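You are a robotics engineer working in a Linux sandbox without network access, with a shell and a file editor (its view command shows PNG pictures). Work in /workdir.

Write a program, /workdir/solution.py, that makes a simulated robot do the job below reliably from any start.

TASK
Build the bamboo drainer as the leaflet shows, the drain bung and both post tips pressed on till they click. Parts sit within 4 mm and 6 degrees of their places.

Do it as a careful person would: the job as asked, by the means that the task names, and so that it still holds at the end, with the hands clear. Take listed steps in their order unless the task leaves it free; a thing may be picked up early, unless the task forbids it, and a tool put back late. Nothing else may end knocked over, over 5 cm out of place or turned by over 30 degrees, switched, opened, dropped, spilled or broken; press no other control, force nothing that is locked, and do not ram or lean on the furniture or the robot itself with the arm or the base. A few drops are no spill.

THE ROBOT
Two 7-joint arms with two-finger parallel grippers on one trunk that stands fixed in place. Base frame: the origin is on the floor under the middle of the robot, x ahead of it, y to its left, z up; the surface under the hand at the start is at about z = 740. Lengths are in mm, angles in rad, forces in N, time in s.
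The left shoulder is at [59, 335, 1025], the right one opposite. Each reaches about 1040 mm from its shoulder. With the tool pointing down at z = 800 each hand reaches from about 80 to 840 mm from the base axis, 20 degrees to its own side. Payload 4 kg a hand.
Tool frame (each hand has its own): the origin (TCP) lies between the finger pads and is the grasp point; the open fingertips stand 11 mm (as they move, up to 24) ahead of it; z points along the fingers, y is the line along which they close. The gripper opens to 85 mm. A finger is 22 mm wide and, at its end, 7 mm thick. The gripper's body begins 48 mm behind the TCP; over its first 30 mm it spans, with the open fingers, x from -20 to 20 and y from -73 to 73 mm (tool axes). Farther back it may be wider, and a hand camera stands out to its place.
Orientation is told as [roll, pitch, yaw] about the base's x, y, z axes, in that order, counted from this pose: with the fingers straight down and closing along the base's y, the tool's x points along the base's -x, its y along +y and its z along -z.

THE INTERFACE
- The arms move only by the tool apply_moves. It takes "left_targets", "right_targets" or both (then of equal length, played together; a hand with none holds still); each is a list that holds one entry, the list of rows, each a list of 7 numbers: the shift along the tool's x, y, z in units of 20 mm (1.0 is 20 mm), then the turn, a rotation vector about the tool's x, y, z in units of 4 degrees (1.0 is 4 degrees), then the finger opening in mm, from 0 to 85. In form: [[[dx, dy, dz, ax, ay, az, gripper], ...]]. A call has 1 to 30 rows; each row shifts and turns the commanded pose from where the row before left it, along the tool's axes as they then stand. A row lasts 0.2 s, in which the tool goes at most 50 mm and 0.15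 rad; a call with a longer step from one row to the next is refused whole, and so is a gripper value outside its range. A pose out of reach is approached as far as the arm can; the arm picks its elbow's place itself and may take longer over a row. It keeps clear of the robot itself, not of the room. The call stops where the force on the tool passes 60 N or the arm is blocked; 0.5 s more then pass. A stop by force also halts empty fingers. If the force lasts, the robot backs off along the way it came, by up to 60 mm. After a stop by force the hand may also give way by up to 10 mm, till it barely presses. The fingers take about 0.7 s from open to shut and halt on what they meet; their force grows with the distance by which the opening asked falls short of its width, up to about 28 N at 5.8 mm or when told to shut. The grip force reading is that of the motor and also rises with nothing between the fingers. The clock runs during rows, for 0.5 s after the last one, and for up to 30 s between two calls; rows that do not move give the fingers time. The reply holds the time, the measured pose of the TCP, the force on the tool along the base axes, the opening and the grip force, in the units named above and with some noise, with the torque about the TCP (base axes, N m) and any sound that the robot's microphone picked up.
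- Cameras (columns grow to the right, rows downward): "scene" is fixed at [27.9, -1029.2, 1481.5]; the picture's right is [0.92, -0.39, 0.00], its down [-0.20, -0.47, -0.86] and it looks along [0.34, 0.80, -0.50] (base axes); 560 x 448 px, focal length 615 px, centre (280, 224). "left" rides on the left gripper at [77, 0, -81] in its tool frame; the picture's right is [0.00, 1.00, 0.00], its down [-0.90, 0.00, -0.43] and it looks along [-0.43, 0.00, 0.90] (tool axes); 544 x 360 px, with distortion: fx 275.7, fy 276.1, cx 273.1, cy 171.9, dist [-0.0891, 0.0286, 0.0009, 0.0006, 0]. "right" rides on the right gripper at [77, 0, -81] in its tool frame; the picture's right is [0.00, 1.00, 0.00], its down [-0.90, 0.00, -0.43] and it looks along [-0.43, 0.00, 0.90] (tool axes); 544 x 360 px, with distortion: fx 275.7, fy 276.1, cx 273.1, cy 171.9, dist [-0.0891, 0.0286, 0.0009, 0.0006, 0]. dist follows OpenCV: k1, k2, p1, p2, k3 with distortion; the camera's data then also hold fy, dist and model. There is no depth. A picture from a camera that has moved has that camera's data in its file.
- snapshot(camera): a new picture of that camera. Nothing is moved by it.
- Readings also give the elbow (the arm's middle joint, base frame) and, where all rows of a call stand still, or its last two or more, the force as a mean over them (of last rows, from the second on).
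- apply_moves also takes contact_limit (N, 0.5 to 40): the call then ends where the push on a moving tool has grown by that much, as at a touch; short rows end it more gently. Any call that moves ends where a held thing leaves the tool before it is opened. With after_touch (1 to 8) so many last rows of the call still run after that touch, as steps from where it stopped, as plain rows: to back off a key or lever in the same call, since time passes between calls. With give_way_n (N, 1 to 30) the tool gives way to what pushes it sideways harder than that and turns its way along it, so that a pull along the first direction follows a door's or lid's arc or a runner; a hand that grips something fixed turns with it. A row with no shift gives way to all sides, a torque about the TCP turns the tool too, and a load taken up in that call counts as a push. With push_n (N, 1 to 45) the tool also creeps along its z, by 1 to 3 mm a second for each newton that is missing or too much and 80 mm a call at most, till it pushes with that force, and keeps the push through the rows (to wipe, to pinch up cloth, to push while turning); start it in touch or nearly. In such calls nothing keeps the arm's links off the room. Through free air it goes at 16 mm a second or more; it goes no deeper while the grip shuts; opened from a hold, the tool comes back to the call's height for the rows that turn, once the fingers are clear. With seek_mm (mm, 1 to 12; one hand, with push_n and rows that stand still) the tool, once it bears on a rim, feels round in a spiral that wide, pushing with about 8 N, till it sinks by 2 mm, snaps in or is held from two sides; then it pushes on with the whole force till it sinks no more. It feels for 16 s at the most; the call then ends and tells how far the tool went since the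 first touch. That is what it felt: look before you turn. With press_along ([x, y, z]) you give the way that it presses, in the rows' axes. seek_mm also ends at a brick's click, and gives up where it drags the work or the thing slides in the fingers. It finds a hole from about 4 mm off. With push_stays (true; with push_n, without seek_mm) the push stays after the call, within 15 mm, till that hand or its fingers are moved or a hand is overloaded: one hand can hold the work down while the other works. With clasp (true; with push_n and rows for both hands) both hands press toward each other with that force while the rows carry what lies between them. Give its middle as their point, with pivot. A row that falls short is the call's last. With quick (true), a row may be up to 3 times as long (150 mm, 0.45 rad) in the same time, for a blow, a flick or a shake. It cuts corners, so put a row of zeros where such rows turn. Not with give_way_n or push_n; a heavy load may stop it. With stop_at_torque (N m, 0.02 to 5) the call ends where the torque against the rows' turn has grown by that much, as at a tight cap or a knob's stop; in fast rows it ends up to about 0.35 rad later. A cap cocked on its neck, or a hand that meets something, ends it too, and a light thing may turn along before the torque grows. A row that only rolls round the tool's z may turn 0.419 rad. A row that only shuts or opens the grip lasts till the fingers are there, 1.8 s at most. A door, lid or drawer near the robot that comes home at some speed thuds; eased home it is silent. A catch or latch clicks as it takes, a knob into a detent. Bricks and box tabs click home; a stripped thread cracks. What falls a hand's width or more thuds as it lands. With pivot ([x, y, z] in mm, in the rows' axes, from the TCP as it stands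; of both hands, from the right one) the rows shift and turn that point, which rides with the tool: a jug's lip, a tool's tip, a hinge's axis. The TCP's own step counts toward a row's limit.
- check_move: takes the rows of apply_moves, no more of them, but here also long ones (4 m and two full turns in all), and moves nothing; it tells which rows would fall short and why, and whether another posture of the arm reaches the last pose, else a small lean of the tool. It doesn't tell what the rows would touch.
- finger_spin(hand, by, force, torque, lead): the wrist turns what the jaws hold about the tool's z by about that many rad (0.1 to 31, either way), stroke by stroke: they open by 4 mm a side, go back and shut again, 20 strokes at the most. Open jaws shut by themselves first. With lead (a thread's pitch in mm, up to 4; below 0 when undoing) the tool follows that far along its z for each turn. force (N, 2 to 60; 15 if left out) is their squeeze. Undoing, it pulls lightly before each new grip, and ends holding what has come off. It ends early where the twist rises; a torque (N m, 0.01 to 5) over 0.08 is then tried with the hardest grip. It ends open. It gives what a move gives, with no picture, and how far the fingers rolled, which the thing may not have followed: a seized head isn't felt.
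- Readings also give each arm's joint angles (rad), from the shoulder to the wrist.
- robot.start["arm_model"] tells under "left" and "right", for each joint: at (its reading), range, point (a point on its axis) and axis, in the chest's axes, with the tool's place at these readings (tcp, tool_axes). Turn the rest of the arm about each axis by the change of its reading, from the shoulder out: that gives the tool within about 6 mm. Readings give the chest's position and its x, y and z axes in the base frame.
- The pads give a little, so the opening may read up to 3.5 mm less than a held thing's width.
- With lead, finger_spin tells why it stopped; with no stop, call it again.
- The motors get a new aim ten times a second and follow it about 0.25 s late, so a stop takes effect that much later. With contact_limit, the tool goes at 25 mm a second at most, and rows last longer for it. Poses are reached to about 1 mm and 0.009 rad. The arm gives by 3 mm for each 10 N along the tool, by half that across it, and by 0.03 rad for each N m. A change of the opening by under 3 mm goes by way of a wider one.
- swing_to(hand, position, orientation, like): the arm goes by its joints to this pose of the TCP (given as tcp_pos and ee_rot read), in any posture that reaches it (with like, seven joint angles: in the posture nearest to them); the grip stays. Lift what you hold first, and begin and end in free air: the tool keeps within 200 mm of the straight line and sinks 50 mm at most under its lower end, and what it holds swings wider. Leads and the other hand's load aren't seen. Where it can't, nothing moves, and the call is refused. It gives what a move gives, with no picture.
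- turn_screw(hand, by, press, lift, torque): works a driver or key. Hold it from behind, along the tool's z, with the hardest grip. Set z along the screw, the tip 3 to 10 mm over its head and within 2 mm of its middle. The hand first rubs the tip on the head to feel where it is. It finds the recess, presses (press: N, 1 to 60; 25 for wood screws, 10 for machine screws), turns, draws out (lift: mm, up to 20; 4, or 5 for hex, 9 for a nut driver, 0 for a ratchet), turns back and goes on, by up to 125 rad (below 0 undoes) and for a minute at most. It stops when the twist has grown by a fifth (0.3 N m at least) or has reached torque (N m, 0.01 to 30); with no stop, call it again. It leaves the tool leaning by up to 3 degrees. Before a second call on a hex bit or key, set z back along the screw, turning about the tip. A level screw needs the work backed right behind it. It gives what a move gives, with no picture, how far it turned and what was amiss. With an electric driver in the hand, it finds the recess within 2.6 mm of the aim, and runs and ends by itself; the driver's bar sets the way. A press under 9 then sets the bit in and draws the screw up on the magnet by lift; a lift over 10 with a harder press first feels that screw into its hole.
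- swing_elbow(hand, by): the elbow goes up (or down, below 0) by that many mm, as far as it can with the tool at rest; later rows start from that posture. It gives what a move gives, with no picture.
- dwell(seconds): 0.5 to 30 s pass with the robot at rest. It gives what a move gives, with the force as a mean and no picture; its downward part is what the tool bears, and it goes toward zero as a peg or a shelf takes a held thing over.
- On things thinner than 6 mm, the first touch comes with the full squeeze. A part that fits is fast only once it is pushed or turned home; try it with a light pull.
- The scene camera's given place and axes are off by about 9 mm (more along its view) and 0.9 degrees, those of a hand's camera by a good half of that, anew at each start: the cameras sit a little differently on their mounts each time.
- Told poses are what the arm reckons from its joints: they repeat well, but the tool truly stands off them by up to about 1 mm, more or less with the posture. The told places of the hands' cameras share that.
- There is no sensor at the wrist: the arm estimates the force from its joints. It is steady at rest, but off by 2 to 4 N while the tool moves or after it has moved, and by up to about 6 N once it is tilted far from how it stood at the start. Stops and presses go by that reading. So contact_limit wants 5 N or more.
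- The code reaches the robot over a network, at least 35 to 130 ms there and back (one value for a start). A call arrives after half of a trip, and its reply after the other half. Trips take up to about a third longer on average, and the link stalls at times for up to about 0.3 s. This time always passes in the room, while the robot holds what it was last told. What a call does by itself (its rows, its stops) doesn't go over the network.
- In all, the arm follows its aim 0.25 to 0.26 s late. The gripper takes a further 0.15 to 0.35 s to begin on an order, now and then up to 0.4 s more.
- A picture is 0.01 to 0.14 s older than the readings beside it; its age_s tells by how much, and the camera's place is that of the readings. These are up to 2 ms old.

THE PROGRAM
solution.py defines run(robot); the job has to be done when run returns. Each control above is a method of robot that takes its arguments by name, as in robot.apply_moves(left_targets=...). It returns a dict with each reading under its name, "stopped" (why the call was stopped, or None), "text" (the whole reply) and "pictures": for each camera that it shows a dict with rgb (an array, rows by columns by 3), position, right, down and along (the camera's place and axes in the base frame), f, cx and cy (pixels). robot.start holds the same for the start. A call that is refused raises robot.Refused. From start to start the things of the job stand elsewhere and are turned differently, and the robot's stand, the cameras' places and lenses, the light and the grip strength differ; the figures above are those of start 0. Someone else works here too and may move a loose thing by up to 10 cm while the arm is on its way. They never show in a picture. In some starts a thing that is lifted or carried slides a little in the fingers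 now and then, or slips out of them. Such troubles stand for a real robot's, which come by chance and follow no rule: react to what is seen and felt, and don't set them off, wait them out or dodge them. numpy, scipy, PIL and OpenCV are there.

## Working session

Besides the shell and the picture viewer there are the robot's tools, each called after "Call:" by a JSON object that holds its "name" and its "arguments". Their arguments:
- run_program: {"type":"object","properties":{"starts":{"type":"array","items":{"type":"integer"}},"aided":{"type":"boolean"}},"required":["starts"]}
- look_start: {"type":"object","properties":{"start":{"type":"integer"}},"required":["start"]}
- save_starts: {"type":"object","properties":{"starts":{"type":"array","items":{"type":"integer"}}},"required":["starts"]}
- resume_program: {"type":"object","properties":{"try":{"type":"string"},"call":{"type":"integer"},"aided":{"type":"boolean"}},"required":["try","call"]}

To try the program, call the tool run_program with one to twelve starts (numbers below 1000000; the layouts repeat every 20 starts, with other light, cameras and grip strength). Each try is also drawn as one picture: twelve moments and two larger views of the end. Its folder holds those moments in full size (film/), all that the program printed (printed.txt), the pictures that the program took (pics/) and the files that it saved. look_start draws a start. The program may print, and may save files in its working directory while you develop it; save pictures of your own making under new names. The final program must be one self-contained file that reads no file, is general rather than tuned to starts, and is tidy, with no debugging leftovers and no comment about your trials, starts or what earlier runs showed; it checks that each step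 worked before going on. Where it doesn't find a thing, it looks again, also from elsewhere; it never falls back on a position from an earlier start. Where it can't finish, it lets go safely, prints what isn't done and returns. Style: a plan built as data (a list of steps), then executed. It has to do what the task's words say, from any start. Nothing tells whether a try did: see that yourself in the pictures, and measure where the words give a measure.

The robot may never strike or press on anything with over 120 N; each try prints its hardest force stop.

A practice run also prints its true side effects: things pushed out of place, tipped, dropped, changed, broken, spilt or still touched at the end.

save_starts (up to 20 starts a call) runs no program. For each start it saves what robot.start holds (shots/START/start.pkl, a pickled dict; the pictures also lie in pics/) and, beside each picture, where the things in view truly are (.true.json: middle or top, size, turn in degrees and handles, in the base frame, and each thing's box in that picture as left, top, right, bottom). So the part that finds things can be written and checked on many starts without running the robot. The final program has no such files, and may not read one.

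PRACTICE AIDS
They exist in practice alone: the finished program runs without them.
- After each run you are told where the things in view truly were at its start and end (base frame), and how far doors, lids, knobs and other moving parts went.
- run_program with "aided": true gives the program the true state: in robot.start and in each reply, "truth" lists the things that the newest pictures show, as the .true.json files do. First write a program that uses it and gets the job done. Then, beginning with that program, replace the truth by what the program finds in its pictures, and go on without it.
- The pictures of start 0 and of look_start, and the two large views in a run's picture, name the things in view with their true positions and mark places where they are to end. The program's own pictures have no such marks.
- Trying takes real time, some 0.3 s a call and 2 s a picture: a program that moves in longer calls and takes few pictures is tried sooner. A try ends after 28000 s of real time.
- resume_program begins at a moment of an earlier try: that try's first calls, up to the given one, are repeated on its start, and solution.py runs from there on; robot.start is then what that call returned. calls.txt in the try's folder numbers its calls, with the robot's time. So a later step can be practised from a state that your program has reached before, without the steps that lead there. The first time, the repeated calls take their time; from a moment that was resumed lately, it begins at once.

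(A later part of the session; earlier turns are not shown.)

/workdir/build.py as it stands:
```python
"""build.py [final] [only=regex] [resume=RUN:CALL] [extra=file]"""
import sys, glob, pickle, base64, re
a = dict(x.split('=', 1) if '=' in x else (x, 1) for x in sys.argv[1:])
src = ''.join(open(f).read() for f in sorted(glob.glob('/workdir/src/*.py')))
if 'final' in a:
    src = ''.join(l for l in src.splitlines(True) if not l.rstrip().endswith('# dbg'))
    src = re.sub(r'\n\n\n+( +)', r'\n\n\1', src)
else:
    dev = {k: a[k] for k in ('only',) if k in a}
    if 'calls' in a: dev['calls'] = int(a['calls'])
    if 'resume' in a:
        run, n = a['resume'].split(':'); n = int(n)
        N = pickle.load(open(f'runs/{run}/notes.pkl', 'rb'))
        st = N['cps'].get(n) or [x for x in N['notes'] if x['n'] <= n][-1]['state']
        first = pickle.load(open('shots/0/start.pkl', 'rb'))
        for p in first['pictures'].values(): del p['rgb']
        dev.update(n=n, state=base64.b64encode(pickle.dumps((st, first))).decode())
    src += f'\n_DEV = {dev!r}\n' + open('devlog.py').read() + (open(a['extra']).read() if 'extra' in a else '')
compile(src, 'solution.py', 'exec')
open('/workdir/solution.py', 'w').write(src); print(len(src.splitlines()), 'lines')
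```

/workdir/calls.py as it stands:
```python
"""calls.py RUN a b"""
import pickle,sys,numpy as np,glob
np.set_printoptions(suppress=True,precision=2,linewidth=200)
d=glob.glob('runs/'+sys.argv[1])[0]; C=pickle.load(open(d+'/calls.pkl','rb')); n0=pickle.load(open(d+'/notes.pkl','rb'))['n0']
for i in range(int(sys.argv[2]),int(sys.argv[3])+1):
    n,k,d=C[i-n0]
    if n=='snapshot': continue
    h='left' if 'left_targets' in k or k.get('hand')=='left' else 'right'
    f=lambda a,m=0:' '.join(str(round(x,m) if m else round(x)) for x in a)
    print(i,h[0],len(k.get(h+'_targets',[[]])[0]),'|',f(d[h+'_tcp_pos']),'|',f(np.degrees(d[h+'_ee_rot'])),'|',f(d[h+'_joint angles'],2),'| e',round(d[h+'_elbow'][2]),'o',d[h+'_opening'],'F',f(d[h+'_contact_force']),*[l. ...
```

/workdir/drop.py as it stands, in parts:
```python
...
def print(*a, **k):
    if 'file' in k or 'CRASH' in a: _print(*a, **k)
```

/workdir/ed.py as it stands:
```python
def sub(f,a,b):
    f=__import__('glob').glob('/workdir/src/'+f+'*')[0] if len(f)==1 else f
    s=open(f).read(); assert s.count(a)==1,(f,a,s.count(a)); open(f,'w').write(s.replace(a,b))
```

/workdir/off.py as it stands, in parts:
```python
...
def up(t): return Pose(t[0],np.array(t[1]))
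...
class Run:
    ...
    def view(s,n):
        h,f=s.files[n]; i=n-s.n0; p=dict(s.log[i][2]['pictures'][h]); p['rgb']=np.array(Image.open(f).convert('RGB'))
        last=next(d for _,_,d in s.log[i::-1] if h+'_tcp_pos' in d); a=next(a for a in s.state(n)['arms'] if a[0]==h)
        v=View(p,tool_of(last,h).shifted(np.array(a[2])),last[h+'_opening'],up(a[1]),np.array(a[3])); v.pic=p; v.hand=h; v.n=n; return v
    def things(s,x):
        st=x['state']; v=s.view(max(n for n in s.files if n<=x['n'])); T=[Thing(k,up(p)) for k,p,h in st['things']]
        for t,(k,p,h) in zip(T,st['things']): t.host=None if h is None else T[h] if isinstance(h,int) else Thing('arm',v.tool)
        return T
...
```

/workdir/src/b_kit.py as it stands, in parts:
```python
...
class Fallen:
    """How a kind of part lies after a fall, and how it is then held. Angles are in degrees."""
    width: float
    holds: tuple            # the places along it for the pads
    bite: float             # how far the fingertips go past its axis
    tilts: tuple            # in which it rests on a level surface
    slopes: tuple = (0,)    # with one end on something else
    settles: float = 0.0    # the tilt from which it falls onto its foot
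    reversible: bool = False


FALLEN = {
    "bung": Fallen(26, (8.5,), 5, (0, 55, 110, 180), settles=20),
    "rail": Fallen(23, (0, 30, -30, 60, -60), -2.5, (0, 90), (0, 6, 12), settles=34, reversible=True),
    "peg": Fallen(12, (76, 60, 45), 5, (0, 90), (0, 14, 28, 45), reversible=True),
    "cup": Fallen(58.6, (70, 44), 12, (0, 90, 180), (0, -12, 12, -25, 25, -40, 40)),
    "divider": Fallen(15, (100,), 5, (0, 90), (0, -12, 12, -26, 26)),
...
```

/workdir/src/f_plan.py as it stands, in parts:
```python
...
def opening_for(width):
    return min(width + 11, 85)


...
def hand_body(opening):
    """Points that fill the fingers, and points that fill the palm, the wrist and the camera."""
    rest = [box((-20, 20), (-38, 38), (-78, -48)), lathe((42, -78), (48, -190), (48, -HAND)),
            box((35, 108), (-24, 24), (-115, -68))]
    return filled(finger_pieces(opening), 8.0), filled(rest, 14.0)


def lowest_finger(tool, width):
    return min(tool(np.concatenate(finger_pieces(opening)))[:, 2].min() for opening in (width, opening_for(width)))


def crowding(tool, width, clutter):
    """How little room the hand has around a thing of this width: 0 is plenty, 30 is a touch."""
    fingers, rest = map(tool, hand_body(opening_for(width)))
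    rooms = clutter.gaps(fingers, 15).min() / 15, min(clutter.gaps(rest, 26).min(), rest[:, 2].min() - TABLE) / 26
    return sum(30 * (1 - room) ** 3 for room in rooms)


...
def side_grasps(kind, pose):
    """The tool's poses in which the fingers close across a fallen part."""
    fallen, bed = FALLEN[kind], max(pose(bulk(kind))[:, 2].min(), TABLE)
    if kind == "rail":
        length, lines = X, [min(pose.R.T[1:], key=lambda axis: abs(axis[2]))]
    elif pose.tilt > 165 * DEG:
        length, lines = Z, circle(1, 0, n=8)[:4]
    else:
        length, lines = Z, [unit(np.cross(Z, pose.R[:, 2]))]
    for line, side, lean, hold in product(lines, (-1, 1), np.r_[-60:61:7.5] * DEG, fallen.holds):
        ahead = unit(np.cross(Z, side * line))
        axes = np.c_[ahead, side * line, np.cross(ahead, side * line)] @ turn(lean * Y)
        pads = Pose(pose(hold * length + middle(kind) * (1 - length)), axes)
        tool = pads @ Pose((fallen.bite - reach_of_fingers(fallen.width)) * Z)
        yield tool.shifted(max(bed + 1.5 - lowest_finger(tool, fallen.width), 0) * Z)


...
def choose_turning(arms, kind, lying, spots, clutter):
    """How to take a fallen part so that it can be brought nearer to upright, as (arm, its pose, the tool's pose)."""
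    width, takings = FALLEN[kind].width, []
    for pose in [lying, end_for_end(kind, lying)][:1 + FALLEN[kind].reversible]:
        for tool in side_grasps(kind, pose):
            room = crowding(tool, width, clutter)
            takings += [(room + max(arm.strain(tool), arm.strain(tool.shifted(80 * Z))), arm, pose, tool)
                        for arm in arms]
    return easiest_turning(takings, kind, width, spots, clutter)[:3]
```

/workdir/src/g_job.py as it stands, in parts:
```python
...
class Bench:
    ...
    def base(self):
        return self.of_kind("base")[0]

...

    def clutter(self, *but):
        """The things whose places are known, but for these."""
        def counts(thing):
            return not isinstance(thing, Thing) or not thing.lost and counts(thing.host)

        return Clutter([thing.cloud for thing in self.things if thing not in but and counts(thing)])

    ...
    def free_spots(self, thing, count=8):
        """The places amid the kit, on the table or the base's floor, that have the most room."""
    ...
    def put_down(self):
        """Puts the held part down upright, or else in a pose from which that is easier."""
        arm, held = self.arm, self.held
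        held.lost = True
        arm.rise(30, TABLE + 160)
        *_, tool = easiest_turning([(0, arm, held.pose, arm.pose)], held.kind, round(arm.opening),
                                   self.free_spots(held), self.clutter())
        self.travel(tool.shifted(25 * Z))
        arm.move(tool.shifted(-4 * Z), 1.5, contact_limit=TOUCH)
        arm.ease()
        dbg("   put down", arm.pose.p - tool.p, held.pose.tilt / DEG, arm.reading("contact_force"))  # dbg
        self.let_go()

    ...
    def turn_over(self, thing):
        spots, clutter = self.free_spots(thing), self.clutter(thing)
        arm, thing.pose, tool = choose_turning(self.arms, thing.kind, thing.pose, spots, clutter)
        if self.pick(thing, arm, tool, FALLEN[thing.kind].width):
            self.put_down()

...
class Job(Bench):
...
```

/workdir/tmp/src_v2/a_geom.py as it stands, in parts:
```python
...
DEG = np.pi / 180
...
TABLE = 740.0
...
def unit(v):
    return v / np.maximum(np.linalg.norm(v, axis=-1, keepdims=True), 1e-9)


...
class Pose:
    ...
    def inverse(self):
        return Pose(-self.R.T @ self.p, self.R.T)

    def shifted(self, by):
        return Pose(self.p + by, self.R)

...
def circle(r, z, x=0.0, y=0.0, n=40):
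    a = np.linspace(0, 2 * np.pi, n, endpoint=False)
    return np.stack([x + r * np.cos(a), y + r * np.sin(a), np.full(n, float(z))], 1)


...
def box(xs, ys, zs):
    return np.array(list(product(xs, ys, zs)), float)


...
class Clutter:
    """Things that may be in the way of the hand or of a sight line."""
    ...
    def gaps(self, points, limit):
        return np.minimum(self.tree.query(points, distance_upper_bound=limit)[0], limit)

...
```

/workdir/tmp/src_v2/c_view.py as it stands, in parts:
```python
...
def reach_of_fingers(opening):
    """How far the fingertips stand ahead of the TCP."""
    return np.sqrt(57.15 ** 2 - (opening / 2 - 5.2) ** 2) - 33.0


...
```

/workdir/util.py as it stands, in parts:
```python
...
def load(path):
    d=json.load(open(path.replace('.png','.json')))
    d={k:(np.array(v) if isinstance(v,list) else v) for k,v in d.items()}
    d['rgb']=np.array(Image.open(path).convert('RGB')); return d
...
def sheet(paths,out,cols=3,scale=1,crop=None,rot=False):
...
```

Call:
{"name": "run_program", "arguments": {"starts": [4,6,15,16], "aided": true}}

```text
start 4: the program ran to its end; ended at 1396 s after 382 calls; force stops 0; side effects: none; picture: runs/020_start4/film.png
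truly, at the start (base frame, mm): drainer base middle [541.0, 56.0, 753.0], turned -91.0 degrees; bamboo rail middle [355.0, 36.0, 751.0], turned -89.0 degrees; bamboo rail middle [473.0, 348.0, 751.0], turned 2.0 degrees; bamboo peg middle [465.0, 293.0, 790.0], turned -91.0 degrees; bamboo peg middle [507.0, 293.0, 790.0], turned -91.0 degrees; bamboo peg middle [549.0, 292.0, 790.0], turned -91.0 degrees; bamboo peg middle [591.0, 291.0, 790.0], turned -91.0 degrees; bamboo peg middle [633.0, 290.0, 790.0], turned -91.0 degrees; bamboo peg middle [464.0, 249.0, 790.0], turned -91.0 degrees; bamboo peg middle [506.0, 249.0, 790.0], turned -91.0 degrees; bamboo peg middle [548.0, 248.0, 790.0], turned -91.0 degrees; bamboo peg middle [590.0, 247.0, 790.0], turned -91.0 degrees; bamboo peg middle [632.0, 246.0, 790.0], turned -91.0 degrees; glass post middle [675.0, 289.0, 807.0], turned -91.0 degrees; glass post middle [674.0, 245.0, 807.0], turned -91.0 degrees; cutlery cup middle [665.0, -172.0, 784.0], turned -134.0 degrees
truly, at the end (base frame, mm): drainer base middle [541.0, 56.0, 753.0], turned -91.0 degrees; bamboo rail middle [597.0, 90.0, 756.0], turned -91.0 degrees; bamboo rail middle [487.0, 92.0, 756.0], turned -91.0 degrees; bamboo peg middle [465.0, 293.0, 790.0], turned -93.0 degrees; bamboo peg middle [507.0, 292.0, 790.0], turned -91.0 degrees; bamboo peg middle [549.0, 292.0, 790.0], turned -91.0 degrees; bamboo peg middle [633.0, 290.0, 790.0], turned -91.0 degrees; bamboo peg middle [464.0, 250.0, 790.0], turned -86.0 degrees; bamboo peg middle [510.0, 245.0, 790.0], turned -89.0 degrees; bamboo peg middle [591.0, 247.0, 790.0], turned -91.0 degrees; glass post middle [675.0, 289.0, 807.0], turned -91.0 degrees; cutlery cup middle [665.0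, -172.0, 784.0], turned -134.0 degrees; cup divider middle [550.0, -166.0, 794.0], turned -90.0 degrees; post tip middle [429.0, -217.0, 750.0], turned -159.0 degrees; post tip middle [400.0, -45.0, 750.0], turned -46.0 degrees; drain bung middle [468.0, -166.0, 753.0], turned 139.0 degrees

start 6: the program ran to its end; ended at 673 s after 223 calls; force stops 0; side effects: none; picture: runs/020_start6/film.png
truly, at the start (base frame, mm): drainer base middle [478.0, 1.0, 753.0], turned -88.0 degrees; bamboo rail middle [256.0, 0.0, 751.0], turned -86.0 degrees; bamboo rail middle [320.0, 53.0, 751.0], turned -100.0 degrees; bamboo peg middle [320.0, 241.0, 790.0], turned -86.0 degrees; bamboo peg middle [362.0, 244.0, 790.0], turned -86.0 degrees; bamboo peg middle [404.0, 247.0, 790.0], turned -86.0 degrees; bamboo peg middle [446.0, 250.0, 790.0], turned -86.0 degrees; bamboo peg middle [488.0, 253.0, 790.0], turned -86.0 degrees; bamboo peg middle [323.0, 197.0, 790.0], turned -86.0 degrees; bamboo peg middle [365.0, 200.0, 790.0], turned -86.0 degrees; bamboo peg middle [407.0, 203.0, 790.0], turned -86.0 degrees; bamboo peg middle [449.0, 206.0, 790.0], turned -86.0 degrees; bamboo peg middle [491.0, 209.0, 790.0], turned -86.0 degrees; glass post middle [530.0, 256.0, 807.0], turned -86.0 degrees; glass post middle [533.0, 212.0, 807.0], turned -86.0 degrees; cutlery cup middle [534.0, -226.0, 784.0], turned -88.0 degrees
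truly, at the end (base frame, mm): drainer base middle [478.0, 1.0, 753.0], turned -88.0 degrees; bamboo rail middle [531.0, 38.0, 756.0], turned -88.0 degrees; bamboo rail middle [422.0, 34.0, 756.0], turned -88.0 degrees; bamboo peg middle [320.0, 241.0, 790.0], turned -86.0 degrees; bamboo peg middle [362.0, 244.0, 790.0], turned -86.0 degrees; bamboo peg middle [404.0, 247.0, 790.0], turned -86.0 degrees; bamboo peg middle [446.0, 250.0, 790.0], turned -86.0 degrees; bamboo peg middle [488.0, 253.0, 790.0], turned -86.0 degrees; bamboo peg middle [323.0, 197.0, 790.0], turned -86.0 degrees; bamboo peg middle [365.0, 200.0, 790.0], turned -86.0 degrees; bamboo peg middle [407.0, 203.0, 790.0], turned -86.0 degrees; bamboo peg middle [449.0, 206.0, 790.0], turned -86.0 degrees; bamboo peg middle [491.0, 209.0, 790.0], turned -86.0 degrees; glass post middle [530.0, 256.0, 807.0], turned -86.0 degrees; glass post middle [533.0, 212.0, 807.0], turned -86.0 degrees; cutlery cup middle [534.0, -226.0, 784.0], turned -88.0 degrees

start 15: the program ran to its end; ended at 604 s after 195 calls; force stops 0; side effects: none; picture: runs/020_start15/film.png
truly, at the start (base frame, mm): drainer base middle [458.0, 102.0, 753.0], turned -92.0 degrees; bamboo rail middle [256.0, 83.0, 751.0], turned -90.0 degrees; bamboo rail middle [307.0, 102.0, 751.0], turned -92.0 degrees; bamboo peg middle [261.0, 341.0, 790.0], turned -86.0 degrees; bamboo peg middle [303.0, 345.0, 790.0], turned -86.0 degrees; bamboo peg middle [345.0, 348.0, 790.0], turned -86.0 degrees; bamboo peg middle [387.0, 351.0, 790.0], turned -86.0 degrees; bamboo peg middle [429.0, 355.0, 790.0], turned -86.0 degrees; bamboo peg middle [265.0, 298.0, 790.0], turned -86.0 degrees; bamboo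 peg middle [307.0, 301.0, 790.0], turned -86.0 degrees; bamboo peg middle [348.0, 304.0, 790.0], turned -86.0 degrees; bamboo peg middle [390.0, 307.0, 790.0], turned -86.0 degrees; bamboo peg middle [432.0, 311.0, 790.0], turned -86.0 degrees; glass post middle [471.0, 358.0, 807.0], turned -86.0 degrees; glass post middle [474.0, 314.0, 807.0], turned -86.0 degrees; cutlery cup middle [536.0, -121.0, 784.0], turned -50.0 degrees
truly, at the end (base frame, mm): drainer base middle [458.0, 102.0, 753.0], turned -92.0 degrees; bamboo rail middle [514.0, 135.0, 756.0], turned -92.0 degrees; bamboo rail middle [404.0, 139.0, 756.0], turned -92.0 degrees; bamboo peg middle [261.0, 341.0, 790.0], turned -86.0 degrees; bamboo peg middle [303.0, 345.0, 790.0], turned -86.0 degrees; bamboo peg middle [345.0, 348.0, 790.0], turned -86.0 degrees; bamboo peg middle [387.0, 351.0, 790.0], turned -86.0 degrees; bamboo peg middle [429.0, 355.0, 790.0], turned -86.0 degrees; bamboo peg middle [265.0, 298.0, 790.0], turned -86.0 degrees; bamboo peg middle [307.0, 301.0, 790.0], turned -86.0 degrees; bamboo peg middle [348.0, 304.0, 790.0], turned -86.0 degrees; bamboo peg middle [390.0, 307.0, 790.0], turned -86.0 degrees; bamboo peg middle [432.0, 311.0, 790.0], turned -86.0 degrees; glass post middle [471.0, 358.0, 807.0], turned -86.0 degrees; glass post middle [474.0, 314.0, 807.0], turned -86.0 degrees; cutlery cup middle [536.0, -121.0, 784.0], turned -50.0 degrees

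start 16: the program ran to its end; ended at 174 s after 83 calls; force stops 0; side effects: none; picture: runs/020_start16/film.png
truly, at the start (base frame, mm): drainer base middle [533.0, 80.0, 753.0], turned -91.0 degrees; bamboo rail middle [308.0, 156.0, 751.0], turned -105.0 degrees; bamboo rail middle [400.0, 74.0, 751.0], turned -91.0 degrees; bamboo peg middle [320.0, 339.0, 790.0], turned -77.0 degrees; bamboo peg middle [361.0, 349.0, 790.0], turned -77.0 degrees; bamboo peg middle [402.0, 358.0, 790.0], turned -77.0 degrees; bamboo peg middle [443.0, 367.0, 790.0], turned -77.0 degrees; bamboo peg middle [484.0, 376.0, 790.0], turned -77.0 degrees; bamboo peg middle [330.0, 296.0, 790.0], turned -77.0 degrees; bamboo peg middle [371.0, 306.0, 790.0], turned -77.0 degrees; bamboo peg middle [412.0, 315.0, 790.0], turned -77.0 degrees; bamboo peg middle [453.0, 324.0, 790.0], turned -77.0 degrees; bamboo peg middle [494.0, 333.0, 790.0], turned -77.0 degrees; glass post middle [525.0, 385.0, 807.0], turned -77.0 degrees; glass post middle [535.0, 342.0, 807.0], turned -77.0 degrees; cutlery cup middle [569.0, -119.0, 784.0], turned -85.0 degrees
truly, at the end (base frame, mm): drainer base middle [533.0, 80.0, 753.0], turned -91.0 degrees; bamboo rail middle [478.0, 116.0, 756.0], turned -91.0 degrees; bamboo rail middle [588.0, 115.0, 756.0], turned -91.0 degrees; bamboo peg middle [320.0, 339.0, 790.0], turned -77.0 degrees; bamboo peg middle [361.0, 349.0, 790.0], turned -77.0 degrees; bamboo peg middle [402.0, 358.0, 790.0], turned -77.0 degrees; bamboo peg middle [443.0, 367.0, 790.0], turned -77.0 degrees; bamboo peg middle [484.0, 376.0, 790.0], turned -77.0 degrees; bamboo peg middle [330.0, 296.0, 790.0], turned -77.0 degrees; bamboo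 peg middle [371.0, 306.0, 790.0], turned -77.0 degrees; bamboo peg middle [412.0, 315.0, 790.0], turned -77.0 degrees; bamboo peg middle [453.0, 324.0, 790.0], turned -77.0 degrees; bamboo peg middle [494.0, 333.0, 790.0], turned -77.0 degrees; cutlery cup middle [569.0, -119.0, 784.0], turned -85.0 degrees; cup divider middle [342.0, 8.0, 794.0], turned -176.0 degrees; post tip middle [512.0, -140.0, 750.0], turned -2.0 degrees
```

```bash
cd /workdir && python rep2.py '020*' 620
```

```text
020_start4
   cup-side rail: 53 D-35,55,130 62!rail does not sit in its place 64Sra (90d 0.89) Tl6 put-3/34 90Sra (0d 0.91) >122
   other rail: 132 D-151,-49,130 134Sra (90d 0.8) Tl9 150Sra (90d 0.8) Tl9 173 D-106,-170,155 175Sra (90d 0.88) Tl6 put18/34 201Sra (90d 0.93) Tl6 put18/34 231Sra (90d 0.88) Tl6 put18/35 261Sra (90d 0.92) Tl6 put13/34 290Sra (90d 0.93) Tl6 put18/34 320Sra (89d 0.9) Tl6 put-4/34 348Sra (0d 0.94)
020_start6
   cup-side rail: 52 D-36,55,93 61!rail does not sit in its place 63Sra (89d 0.92) Tl5 84 D-35,49,142 93!rail does not sit in its place 95Sra (0d 0.91) 117 D-35,55,34 >127
   other rail: 130Sra (2d 0.98) 152 D-34,-55,130 161!rail does not sit in its place 163Sra (86d 0.86) Tl7 put-3/34 189Sra (0d 0.89)
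020_start15
   cup-side rail: 54 D-34,56,73 >63
   other rail: 72 D-35,-54,130 81!rail does not sit in its place 83Sra (90d 0.94) Tl5 104 D-66,-160,141 106Sra (80d 0.96) Tr6 put6/34 133Sra (90d 0.96) Tr5 put-3/34 160Sra (0d 0.99)
020_start16
   cup-side rail: 54 D-34,56,101 >63
   other rail: 73 D-35,-55,77
```

```bash
cd /workdir && W=170 ./lg 020_start4 175 348 'travel\|checkp\|found\|SEARCH' | cut -c1-130; W=170 ./lg 020_start15 118 160 'travel\|checkp\|found\|SEARCH'; python calls.py 020_start4 192 200 | cut -c1-150
```

```text
187 fallen rail q 0.88 d [0. 0. 0.] [0. 0. 0.] at [411.5 180.9 752.9]
187 turning rail left 6.08 [393. 116. 778.] [0. -15. 84.] [425. 358. 775.] [57. -8. 221.]
190 locate rail q 0.87 d [0.06 0.05 0.] [-0. -0. 0.09] at [411.5 180.9 752.9]
193 shut 22.0 26.1 miss [-0.35 -0.36 -0.06] force [-0.9 -2.2 2.2]
194 turning rail left 5.59 [394. 115. 809.] [1. -15. 83.] [425. 358. 775.] [57. -8. 221.]
198 put down [1.58 -0.77 18.48] 34.23 [-1.4 -0.6 2.7]
215 fallen rail q 0.93 d [-0. -0. 0.] [0. 0. 0.] at [420.2 280.3 752.3]
215 turning rail left 5.89 [371. 229. 777.] [0. -22. 55.] [425. 361. 775.] [58. -12. 216.]
218 locate rail q 0.89 d [0.08 -0.06 0.] [0. -0. -0.06] at [420.3 280.3 752.3]
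221 shut 22.0 25.5 miss [0.1 -0.15 -0.39] force [-1.1 -1.2 2.2]
222 turning rail left 5.66 [371. 229. 807.] [0. -23. 55.] [425. 361. 774.] [58. -12. 216.]
228 put down [1.8 0.64 17.9] 34.37 [-2.4 -0.9 2.4]
245 fallen rail q 0.88 d [-0. -0. -0.] [0. 0. 0.] at [402.3 295.8 752.1]
245 turning rail left 5.89 [371. 232. 776.] [-0. -22. 55.] [426. 361. 775.] [58. -12. 216.]
248 locate rail q 0.86 d [0.18 0.23 -0.] [-0. -0. 0.01] at [420.6 283.5 752.1]
251 shut 22.0 26.1 miss [-0.38 -0.33 0.26] force [-1.2 -2. 3.]
252 turning rail left 5.66 [372. 232. 806.] [-0. -22. 55.] [425. 361. 774.] [58. -12. 216.]
258 put down [-1.4 1.11 17.5] 34.94 [-1.2 -1. 2.8]
275 fallen rail q 0.92 d [0. 0. 0.] [0. 0. 0.] at [420.5 282.4 752.9]
275 turning rail left 5.88 [390. 254. 777.] [0. -22. 58.] [406. 337. 775.] [58. -12. 219.]
278 locate rail q 0.95 d [0.1 0.01 0.] [-0. -0. -0.05] at [420.6 282.4 752.9]
281 shut 22.0 26.1 miss [-0.04 0.26 -0.01] force [-2.2 -2.3 1.2]
282 turning rail left 5.67 [390. 254. 807.] [0. -22. 58.] [406. 337. 774.] [58. -12. 219.]
287 put down [-0.64 -2.08 13.3] 34.3 [-1.1 -0.7 2.3]
304 fallen rail q 0.93 d [0. -0. 0.] [0. 0. 0.] at [400.4 291.6 752.1]
304 turning rail left 5.9 [371. 227. 776.] [-0. -22. 56.] [424. 361. 775.] [58. -12. 217.]
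307 locate rail q 0.89 d [0.05 0.13 -0.] [0. -0. -0.04] at [418.7 279.5 752.2]
310 shut 22.0 25.7 miss [0.18 0.16 -0.54] force [-1.1 -0.6 2.7]
311 turning rail left 5.66 [370. 227. 807.] [-0. -22. 56.] [424. 362. 774.] [58. -12. 217.]
317 put down [0.3 -0.54 17.9] 34.47 [0.2 0.3 3.1]
334 fallen rail q 0.9 d [-0. 0. 0.] [0. 0. 0.] at [402.3 293.4 752.6]
334 turning rail left 5.88 [394. 256. 778.] [-1. -15. 61.] [379. 34. 775.] [-57. -8. 133.]
337 locate rail q 0.96 d [0.28 -0.46 0.] [0. -0. -0.04] at [402.6 292.9 752.6]
340 shut 22.0 25.9 miss [-0.25 0.76 0.24] force [-0.3 -0.3 2.9]
341 turning rail left 5.77 [394. 256. 808.] [-1. -14. 61.] [379. 34. 774.] [-57. -8. 133.]
345 put down [0.59 -0.36 -4.02] 33.65 [-2. -2.5 4.5]
118 fallen rail q 0.96 d [0. 0. 0.] [0. 0. 0.] at [323.3 176.6 759.7]
118 turning rail right 5.75 [301. 113. 782.] [11. 15. -113.] [437. -232. 775.] [-57. 8. -128.]
122 locate rail q 0.96 d [0.45 1.07 0.] [-0. 0. -0.21] at [343.3 168.4 763.6]
125 shut 22.1 29.4 miss [-0.1 -0.32 0.08] force [-3.1 -0.3 0.5]
126 turning rail right 4.95 [302. 114. 813.] [10. 15. -113.] [437. -232. 775.] [-57. 8. -128.]
130 put down [-0.89 0.35 5.66] 34.44 [-3.2 2. 1.2]
146 fallen rail q 0.96 d [0. 0. 0.] [0. 0. 0.] at [426.1 -152.6 752.]
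146 turning rail right 5.42 [406. -214. 778.] [0. 7. -118.] [440. -230. 775.] [-56. 4. -124.]
149 locate rail q 1.0 d [0.4 0.98 -0.] [0. 0. 0.06] at [445.9 -161.9 752.1]
152 shut 22.1 28.4 miss [0.24 -0.18 0.01] force [-1.9 -2. -0.6]
153 turning rail right 4.89 [407. -213. 808.] [1. 8. -118.] [440. -230. 774.] [-56. 4. -124.]
157 put down [-0.14 -0.24 -3.14] 34.2 [-1.7 0.2 0.6]
192 l 4 | 394 116 778 | 0 -15 83 | 0.7 0.71 -0.04 1.88 0.35 0.74 0.67 | e 1344 o 33.8 F -1 -2 2 
193 l 2 | 394 116 778 | 0 -15 83 | 0.7 0.71 -0.04 1.88 0.35 0.74 0.67 | e 1344 o 22.0 F -1 -2 2 
194 l 4 | 394 115 808 | 1 -15 83 | 0.69 0.65 -0.06 1.86 0.33 0.83 0.69 | e 1360 o 22.0 F 0 -1 0 
195 l 4 | 393 116 949 | 1 -15 83 | 0.67 0.42 -0.09 1.69 0.26 1.21 0.82 | e 1409 o 22.0 F 0 -1 0 
196 l 29 | 425 358 949 | 57 -8 -139 | -0.56 0.48 0.38 2.25 -1.17 1.31 1.01 | e 1397 o 22.0 F 0 -1 -1 
197 l 30 | 426 357 799 | 57 -8 -139 | -0.62 0.94 0.3 2.27 -1.43 1.23 1.49 | e 1273 o 22.0 F -2 -1 0 
198 l 20 | 426 357 792 | 57 -8 -139 | -0.62 0.95 0.3 2.27 -1.44 1.23 1.51 | e 1267 o 22.0 F -1 -1 3 stopped in row 8 (left hand): the force on the too
199 l 2 | 427 356 794 | 57 -8 -139 | -0.61 0.95 0.3 2.27 -1.44 1.23 1.5 | e 1269 o 32.0 F 0 -2 6 
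200 l 9 | 409 382 812 | 57 -8 -139 | -0.68 0.91 0.34 2.26 -1.33 1.26 1.47 | e 1283 o 32.4 F 0 0 0 
```

```bash
cd /workdir && cat > q.py <<'E'
from ed import sub
sub('f','''    """The tool's poses in which the fingers close across a fallen part."""''','''    """The ways to close the fingers across a fallen part, as (cost, the tool's pose)."""''')
sub('f','''        yield tool.shifted(max(bed + 1.5 - lowest_finger(tool, fallen.width), 0) * Z)''',
'''        lift = max(bed + 1.5 - lowest_finger(tool, fallen.width), 0)
        yield abs(hold - fallen.holds[0]) / 10, tool.shifted(lift * Z)''')
sub('f','''        for tool in side_grasps(kind, pose):
            room = crowding(tool, width, clutter)
            takings += [(room + max''','''        for cost, tool in side_grasps(kind, pose):
            cost += crowding(tool, width, clutter)
            takings += [(cost + max''')
sub('b','# the places along it for the pads','# the places along it for the pads, the best first')
sub('g','''    def clutter(self, *but):
        """The things whose places are known, but for these."""''','''    def clutter(self, *but, fenced=False):
        """The things whose places are known, but for these. A fence stands for the neighbouring kits."""''')
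sub('g','''        return Clutter([thing.cloud for thing in self.things if thing not in but and counts(thing)])''',
'''        clouds = [thing.cloud for thing in self.things if thing not in but and counts(thing)]
        if fenced:
            sides = self.ground[:, 1].min() - 100, self.ground[:, 1].max() + 90
            clouds.append(box(np.r_[150:880:12], sides, TABLE + np.r_[0:150:12]))
        return Clutter(clouds)''')
sub('g','''self.free_spots(held), self.clutter())''','''self.free_spots(held), self.clutter(fenced=True))''')
sub('g','''self.free_spots(thing), self.clutter(thing)
''','''self.free_spots(thing), self.clutter(thing, fenced=True)
''')
E
python q.py; sed -i 's/^_P = .*/_P = dict(bung=0, rail=0, peg=0, cup=1, divider=1, post=0, tip=1)/; s/> 2700/> 3600/; s/^_AGAIN = .*/_AGAIN = 0.3/' drop.py && python build.py calls=2200 extra=drop.py
```

```text
1829 lines
```

Call:
{"name": "run_program", "arguments": {"starts": [0,7,11,19], "aided": true}}

```text
start 0: the program ran to its end; ended at 839 s after 454 calls; force stops 0; side effects: none; picture: runs/021_start0/film.png
truly, at the start (base frame, mm): drainer base middle [550.0, -83.0, 753.0], turned -88.0 degrees; bamboo rail middle [288.0, 35.0, 751.0], turned -86.0 degrees; bamboo rail middle [372.0, -12.0, 751.0], turned -105.0 degrees; bamboo peg middle [383.0, 218.0, 790.0], turned -82.0 degrees; bamboo peg middle [425.0, 224.0, 790.0], turned -82.0 degrees; bamboo peg middle [466.0, 230.0, 790.0], turned -82.0 degrees; bamboo peg middle [508.0, 235.0, 790.0], turned -82.0 degrees; bamboo peg middle [550.0, 241.0, 790.0], turned -82.0 degrees; bamboo peg middle [389.0, 175.0, 790.0], turned -82.0 degrees; bamboo peg middle [431.0, 180.0, 790.0], turned -82.0 degrees; bamboo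 peg middle [472.0, 186.0, 790.0], turned -82.0 degrees; bamboo peg middle [514.0, 192.0, 790.0], turned -82.0 degrees; bamboo peg middle [556.0, 198.0, 790.0], turned -82.0 degrees; glass post middle [591.0, 247.0, 807.0], turned -82.0 degrees; glass post middle [597.0, 203.0, 807.0], turned -82.0 degrees; cutlery cup middle [625.0, -313.0, 784.0], turned 163.0 degrees
truly, at the end (base frame, mm): drainer base middle [551.0, -83.0, 753.0], turned -88.0 degrees; bamboo rail middle [495.0, -51.0, 756.0], turned -88.0 degrees; bamboo rail middle [604.0, -46.0, 756.0], turned -88.0 degrees; bamboo peg middle [491.0, 29.0, 790.0], turned -60.0 degrees; bamboo peg middle [495.0, -51.0, 790.0], turned -57.0 degrees; bamboo peg middle [498.0, -131.0, 790.0], turned -102.0 degrees; bamboo peg middle [603.0, -6.0, 790.0], turned -58.0 degrees; bamboo peg middle [606.0, -86.0, 790.0], turned -133.0 degrees; bamboo peg middle [493.0, -11.0, 790.0], turned -88.0 degrees; bamboo peg middle [496.0, -91.0, 790.0], turned -57.0 degrees; bamboo peg middle [601.0, 34.0, 790.0], turned -58.0 degrees; bamboo peg middle [604.0, -46.0, 790.0], turned -58.0 degrees; bamboo peg middle [607.0, -126.0, 790.0], turned -117.0 degrees; glass post middle [488.0, -194.0, 807.0], turned -177.0 degrees; glass post middle [543.0, -191.0, 807.0], turned -148.0 degrees; cutlery cup middle [611.0, -188.0, 789.0], turned -179.0 degrees

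start 7: the program ran to its end; ended at 1333 s after 673 calls; force stops 0; side effects: none; picture: runs/021_start7/film.png
truly, at the start (base frame, mm): drainer base middle [479.0, -64.0, 753.0], turned -90.0 degrees; bamboo rail middle [252.0, -56.0, 751.0], turned -83.0 degrees; bamboo rail middle [330.0, -39.0, 751.0], turned -100.0 degrees; bamboo peg middle [261.0, 236.0, 790.0], turned -104.0 degrees; bamboo peg middle [302.0, 226.0, 790.0], turned -104.0 degrees; bamboo peg middle [343.0, 216.0, 790.0], turned -104.0 degrees; bamboo peg middle [384.0, 206.0, 790.0], turned -104.0 degrees; bamboo peg middle [425.0, 197.0, 790.0], turned -104.0 degrees; bamboo peg middle [251.0, 193.0, 790.0], turned -104.0 degrees; bamboo peg middle [292.0, 183.0, 790.0], turned -104.0 degrees; bamboo peg middle [333.0, 174.0, 790.0], turned -104.0 degrees; bamboo peg middle [374.0, 164.0, 790.0], turned -104.0 degrees; bamboo peg middle [414.0, 154.0, 790.0], turned -104.0 degrees; glass post middle [466.0, 187.0, 807.0], turned -104.0 degrees; glass post middle [455.0, 144.0, 807.0], turned -104.0 degrees; cutlery cup middle [566.0, -286.0, 784.0], turned 52.0 degrees
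truly, at the end (base frame, mm): drainer base middle [475.0, -65.0, 753.0], turned -90.0 degrees; bamboo rail middle [530.0, -30.0, 756.0], turned -90.0 degrees; bamboo rail middle [420.0, -29.0, 756.0], turned -91.0 degrees; bamboo peg middle [422.0, 51.0, 790.0], turned -46.0 degrees; bamboo peg middle [420.0, -29.0, 790.0], turned -61.0 degrees; bamboo peg middle [419.0, -109.0, 790.0], turned -109.0 degrees; bamboo peg middle [530.0, 10.0, 790.0], turned -60.0 degrees; bamboo peg middle [530.0, -70.0, 790.0], turned -150.0 degrees; bamboo peg middle [421.0, 11.0, 790.0], turned -150.0 degrees; bamboo peg middle [420.0, -69.0, 790.0], turned -76.0 degrees; bamboo peg middle [531.0, 50.0, 790.0], turned -60.0 degrees; bamboo peg middle [530.0, -30.0, 790.0], turned -150.0 degrees; bamboo peg middle [529.0, -110.0, 790.0], turned -121.0 degrees; glass post middle [406.0, -172.0, 807.0], turned -151.0 degrees; glass post middle [462.0, -172.0, 807.0], turned -135.0 degrees; cutlery cup middle [530.0, -173.0, 789.0], turned 68.0 degrees

start 11: the program ran to its end; ended at 710 s after 428 calls; force stops 0; side effects: none; picture: runs/021_start11/film.png
truly, at the start (base frame, mm): drainer base middle [481.0, 88.0, 753.0], turned -90.0 degrees; bamboo rail middle [252.0, 153.0, 751.0], turned -97.0 degrees; bamboo rail middle [314.0, 23.0, 751.0], turned 89.0 degrees; bamboo peg middle [273.0, 380.0, 790.0], turned -91.0 degrees; bamboo peg middle [315.0, 379.0, 790.0], turned -91.0 degrees; bamboo peg middle [357.0, 379.0, 790.0], turned -91.0 degrees; bamboo peg middle [399.0, 378.0, 790.0], turned -91.0 degrees; bamboo peg middle [441.0, 377.0, 790.0], turned -91.0 degrees; bamboo peg middle [273.0, 336.0, 790.0], turned -91.0 degrees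; bamboo peg middle [315.0, 335.0, 790.0], turned -91.0 degrees; bamboo peg middle [357.0, 335.0, 790.0], turned -91.0 degrees; bamboo peg middle [399.0, 334.0, 790.0], turned -91.0 degrees; bamboo peg middle [441.0, 333.0, 790.0], turned -91.0 degrees; glass post middle [483.0, 377.0, 807.0], turned -91.0 degrees; glass post middle [483.0, 333.0, 807.0], turned -91.0 degrees; cutlery cup middle [476.0, -119.0, 784.0], turned -72.0 degrees
truly, at the end (base frame, mm): drainer base middle [482.0, 88.0, 753.0], turned -90.0 degrees; bamboo rail middle [537.0, 122.0, 756.0], turned -91.0 degrees; bamboo rail middle [427.0, 123.0, 756.0], turned 90.0 degrees; bamboo peg middle [428.0, 203.0, 790.0], turned -76.0 degrees; bamboo peg middle [427.0, 124.0, 790.0], turned -60.0 degrees; bamboo peg middle [427.0, 44.0, 790.0], turned -105.0 degrees; bamboo peg middle [538.0, 162.0, 790.0], turned -61.0 degrees; bamboo peg middle [537.0, 82.0, 790.0], turned 149.0 degrees; bamboo peg middle [428.0, 163.0, 790.0], turned -45.0 degrees; bamboo peg middle [427.0, 84.0, 790.0], turned -60.0 degrees; bamboo peg middle [538.0, 202.0, 790.0], turned -60.0 degrees; bamboo peg middle [537.0, 123.0, 790.0], turned -61.0 degrees; bamboo peg middle [537.0, 43.0, 790.0], turned -75.0 degrees; glass post middle [414.0, -19.0, 807.0], turned -135.0 degrees; glass post middle [470.0, -20.0, 807.0], turned -135.0 degrees; cutlery cup middle [538.0, -20.0, 789.0], turned -37.0 degrees

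start 19: the program ran to its end; ended at 1368 s after 599 calls; force stops 0; side effects: none; picture: runs/021_start19/film.png
truly, at the start (base frame, mm): drainer base middle [488.0, -1.0, 753.0], turned -93.0 degrees; bamboo rail middle [272.0, -14.0, 751.0], turned 96.0 degrees; bamboo rail middle [344.0, 48.0, 751.0], turned -94.0 degrees; bamboo peg middle [288.0, 259.0, 790.0], turned -80.0 degrees; bamboo peg middle [329.0, 266.0, 790.0], turned -80.0 degrees; bamboo peg middle [371.0, 273.0, 790.0], turned -80.0 degrees; bamboo peg middle [412.0, 280.0, 790.0], turned -80.0 degrees; bamboo peg middle [454.0, 288.0, 790.0], turned -80.0 degrees; bamboo peg middle [296.0, 215.0, 790.0], turned -80.0 degrees; bamboo peg middle [337.0, 223.0, 790.0], turned -80.0 degrees; bamboo peg middle [378.0, 230.0, 790.0], turned -80.0 degrees; bamboo peg middle [420.0, 237.0, 790.0], turned -80.0 degrees; bamboo peg middle [461.0, 244.0, 790.0], turned -80.0 degrees; glass post middle [495.0, 295.0, 807.0], turned -80.0 degrees; glass post middle [503.0, 251.0, 807.0], turned -80.0 degrees; cutlery cup middle [523.0, -216.0, 784.0], turned -24.0 degrees
truly, at the end (base frame, mm): drainer base middle [488.0, -2.0, 753.0], turned -92.0 degrees; bamboo rail middle [544.0, 31.0, 756.0], turned 87.0 degrees; bamboo rail middle [435.0, 35.0, 756.0], turned -92.0 degrees; bamboo peg middle [437.0, 115.0, 790.0], turned -62.0 degrees; bamboo peg middle [434.0, 35.0, 790.0], turned -62.0 degrees; bamboo peg middle [432.0, -45.0, 790.0], turned -107.0 degrees; bamboo peg middle [546.0, 71.0, 790.0], turned -63.0 degrees; bamboo peg middle [436.0, 75.0, 790.0], turned -93.0 degrees; bamboo peg middle [433.0, -5.0, 790.0], turned -62.0 degrees; bamboo peg middle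 [547.0, 111.0, 790.0], turned -62.0 degrees; bamboo peg middle [541.0, -49.0, 790.0], turned -61.0 degrees; glass post middle [415.0, -107.0, 807.0], turned -122.0 degrees; glass post middle [472.0, -109.0, 807.0], turned -140.0 degrees; cutlery cup middle [612.0, -82.0, 769.0], turned -179.0 degrees; cup divider middle [265.0, -233.0, 794.0], turned -22.0 degrees; post tip middle [472.0, -109.0, 868.0], turned 59.0 degrees
```

```bash
cd /workdir && python rep2.py '021*' 620; grep -ac snap runs/021*/log.txt; cat > q.py <<'E'
from off import *
r=Run('021_start19'); n0=int([l for l in open(r.dir+'/log.txt') if 'DROP cup' in l][0][1:].split()[0])
ns=[n for n in sorted(r.files) if n>n0][7:10]; print(ns)
sheet([r.view(n).pic['rgb'] for n in ns],'tmp/a.png',3)
E
python q.py
```

```text
021_start0
   cup: 295 D232,66,29 298Scu (0d 0.88) >329
   divider: 340 D107,56,104 >349
   tip of post 1: 397 D108,-12,141 >414
   tip of post 2: 422 D256,-151,140 424Sti (0d 1.0)
021_start7
   cup: 318 D107,55,55 >327
   divider: 338 D106,56,96 347!divider does not sit in its place >367
   tip of post 1: 414 D109,-14,158 423!tip does not sit in its place 425Sti (93d 0.92) Tr60 439!right (stopped in row 9 (rig Tl64 448!fingers did not get around the tip 451Sti (87d 1.0) Tl50 470!fingers did not get around the tip 473Sti (87d 0.98) Tl50 493!fingers did not get around the tip 496Sti (88d 0.97) Tl50 516!fingers did not get around the tip 519Sti (88d 0.98) Tl48 538!fingers did not get around the tip 541Sti (94d 0.95) Tr67 559!fingers did not get around the tip 562Sti (88d 0.97) Tl49 581!fingers did not get around the tip 584Sti (94d 0.91) Tr66 602!right (stopped in row 3 (rig 604Sti FAILED >606
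   tip of post 2: 618 D107,-71,126 654!tip does not sit in its place
021_start11
   cup: 303 D108,56,75 >312
   divider: 322 D108,57,103 >331
   tip of post 1: 380 D108,-12,133 >396
   tip of post 2: 409 D108,-69,122
021_start19
   cup: 309 D107,56,130 318!cup does not sit in its place 320Scu (94d 0.62) Tr30 340!fingers did not get around the cup 343Scu (90d 0.58) (93d 0.44) (90d 0.59) (178d 0.43) (176d 0.33) (90d 0.39) (179d 0.3) (178d 0.44) (95d 0.42) 463!cup was not found again 465Scu (90d 0.56) (90d 0.52) SWING FAILED >503
   tip of post 1: 552 D109,-12,141 >568
   tip of post 2: 581 D108,-68,125
runs/021_start0/log.txt:3
runs/021_start11/log.txt:3
runs/021_start19/log.txt:3
runs/021_start7/log.txt:2
[328, 330, 334]
```

View /workdir/tmp/a.png

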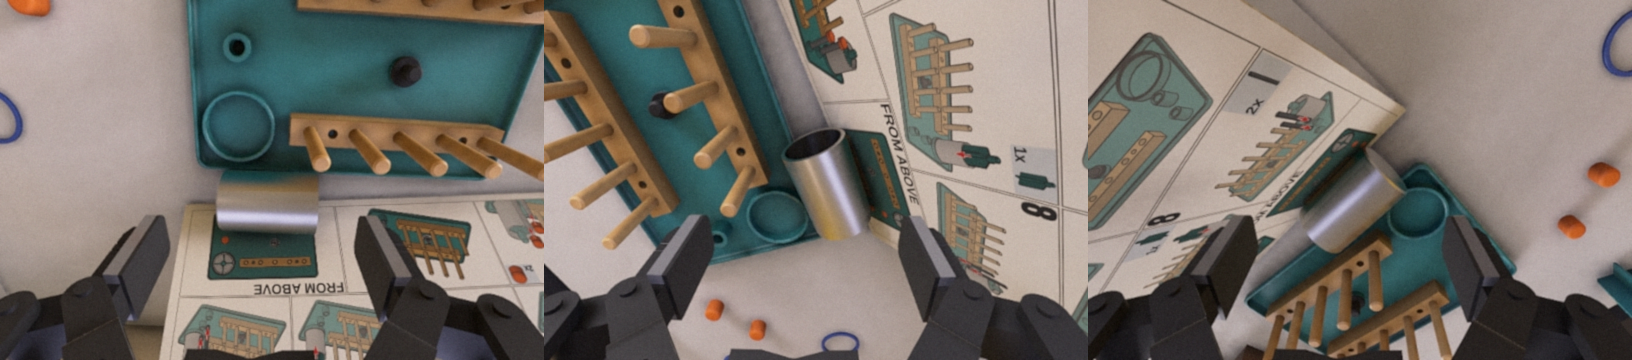

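```bash
cd /workdir && W=150 ./lg 021_start7 618 673 'travel\|checkp' | head -30; cat > q.py <<'E'
from off import *
r=Run('021_start7')
ns=[n for n in sorted(r.files) if n>432][:2]+[n for n in sorted(r.files) if n>462][:1]; print(ns)
sheet([r.view(n).pic['rgb'] for n in ns],'tmp/a.png',3)
E
python q.py
```

```text
618 DROP tip [107. -71. 126.]
619 TROUBLE dropped
622 held tip q 0.09 d [0.51 0.17 0.21] [-0. 0.36 0.03] at [404.6 -172.5 897.7]
626 slid tip q 0.39 d [-0.46 -0.56 8.29] [0.02 0.3 -0.17] at [403.5 -171.4 955.4]
627 locate post q 0.81 d [0.23 0.11 0.] [-0. 0. -0.02] at [405.9 -172.6 745.3]
630 down [-0.36 0.39 3.84] [1.7 -0.2 0.7]
631 pressed [410.8 -176.03 890.57] [1.2 0. 12.5]
632 in [-0.24 0.01 3.66] [1.4 -0.1 -0.3]
633 reply: the right tool went since the first touch: [0.6, 1.1, -0.1]
633 pressed [410.8 -175.13 890.97] [0.8 0.9 6.9]
635 pressed [412. -174.63 890.27] [1.5 0.6 19.2]
639 sits tip q 0.72 d [-0.86 0.55 -1.97] [-0.64 0.11 0.14] at [404.6 -172. 856.4]
643 pressed [413.9 -178.83 902.57] [3.2 -1.7 24.2]
645 pressed [416.8 -178.23 900.57] [2.8 -2.9 40.5]
654 sits tip q 0.9 d [0.67 -1.02 2.2] [0.73 1.25 0.07] at [406.1 -173.6 860.5]
654 TROUBLE the tip does not sit in its place
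656 grasp tip right 1.18 [406.72 -173.94 888.38] [-0.37 1.39 -45.13]
658 locate tip q 0.99 d [0.39 0.44 0.] [0. 0. 0.04] at [406.5 -173.1 860.5]
661 shut 21.7 35.9 miss [0.05 0.04 0.41] force [2. 1. -0.6]
664 held tip q 0.95 d [-0.01 0.01 -0.07] [0.02 -0.44 -0.02] at [405.6 -172.7 898.6]
664 locate post q 0.94 d [1. -0.24 0.] [0. -0. 0.06] at [406.9 -172.8 745.3]
667 reply: heard: snap
667 down [-0.25 1.47 0.16] [1.9 0.2 6.1]
668 pressed [408. -171.93 884.47] [2.1 0.3 11.2]
669 in [-0.01 0.35 -0.84] [1.9 -0.2 2.4]
672 sits tip q 0.99 d [-0.53 -0.05 -1.29] [0.06 -0.1 0.01] at [405.9 -172.9 857.]
[433, 435, 464]
```

View /workdir/tmp/a.png

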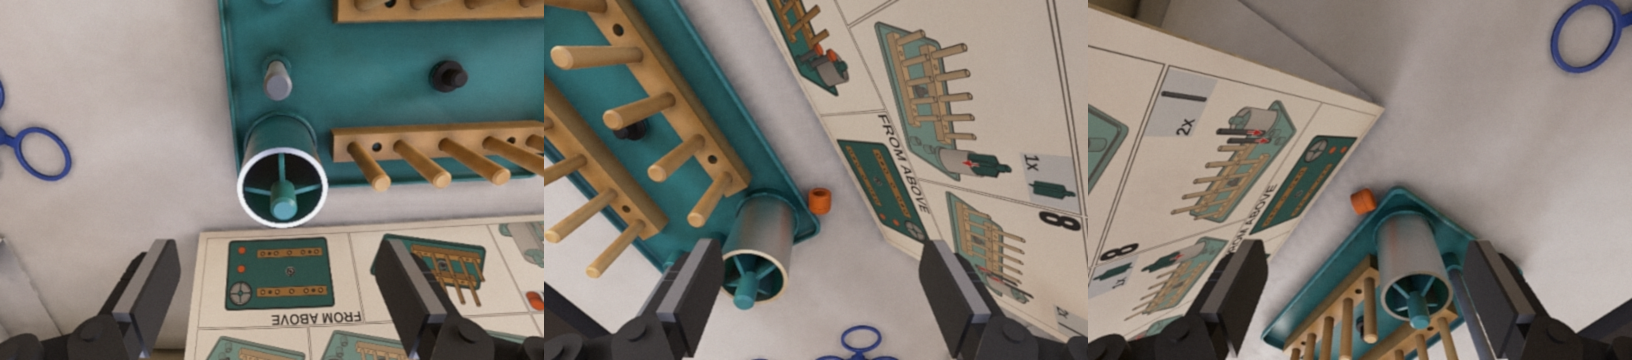

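```bash
cd /workdir && cat > q.py <<'E'
from ed import sub
sub('f','''    if kind == "rail":
        length, lines = X, [min(pose.R.T[1:], key=lambda axis: abs(axis[2]))]
    elif pose.tilt > 165 * DEG:
        length, lines = Z, circle(1, 0, n=8)[:4]
    else:
        length, lines = Z, [unit(np.cross(Z, pose.R[:, 2]))]
    for line, side, lean, hold in product(lines, (-1, 1), np.r_[-60:61:7.5] * DEG, fallen.holds):''',
'''    length, across = Z, unit(np.cross(Z, pose.R[:, 2]))
    if kind == "rail":
        length, across = X, min(pose.R.T[1:], key=lambda axis: abs(axis[2]))
    pinches = [(line, fallen.bite) for line in (circle(1, 0, n=8)[:4] if pose.tilt > 165 * DEG else [across])]
    if kind == "tip" and abs(pose.R[2, 2]) < 0.2:
        pinches.append((np.cross(across, Z), -4))       # by its flat ends
    for (line, bite), side, lean, hold in product(pinches, (-1, 1), np.r_[-60:61:7.5] * DEG, fallen.holds):''')
sub('f','''Pose((fallen.bite - reach_of_fingers(fallen.width)) * Z)''','''Pose((bite - reach_of_fingers(fallen.width)) * Z)''')
E
python q.py; cat > t_turn.py <<'E'
"""t_turn.py RUN CALL: plan the turning of the thing last found fallen at that call"""
from off import *
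import sys
class Rb: start=pickle.load(open('shots/0/start.pkl','rb'))
def job_at(run,n):
    r=Run(run); x=[x for x in r.notes if x['n']<=n and x['what']=='fallen'][-1]; job=Job(Rb); job.things=r.things(x)
    job.ground=np.frombuffer(x['state']['ground'],np.int16).reshape(-1,3).astype(float)
    t=[t for t,l in zip(job.things,x['state']['lost']) if l][0]; t.host=None; t.pose=up(x['pose']); return job,t
if __name__=='__main__':
    job,t=job_at(sys.argv[1],int(sys.argv[2])); t0=time.time(); cl=job.clutter(t,fenced=True)
    arm,pose,tool=choose_turning(job.arms,t.kind,t.pose,job.free_spots(t),cl)
    print(round(time.time()-t0),'s gaps',[cl.gaps(tool(b),40).min().round(1) for b in hand_body(opening_for(FALLEN[t.kind].width))],job.base.pose.inverse()(t.centre))
E
python t_turn.py 021_start7 440; python t_turn.py 021_start7 490;  python t_turn.py 019_start17 400; python build.py calls=1500
```

```text
  turning tip right 25.22 [ 598. -187.  777.] [  0.  22. -30.] [ 278. -133.  776.] [-4. 22. 29.]
0 s gaps [np.float64(5.4), np.float64(17.3)] [115.68 113.02  11.38]
  turning tip right 39.45 [ 599. -186.  776.] [  0.  22. -30.] [ 327. -290.  776.] [-3. 22. 29.]
0 s gaps [np.float64(4.3), np.float64(16.3)] [114.96 113.32  10.4 ]
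  turning tip right 17.25 [ 581. -209.  779.] [0. 0. 0.] [522. 112. 783.] [   1.    0. -150.]
1 s gaps [np.float64(19.1), np.float64(40.0)] [218.62  61.7   11.01]
1792 lines
```

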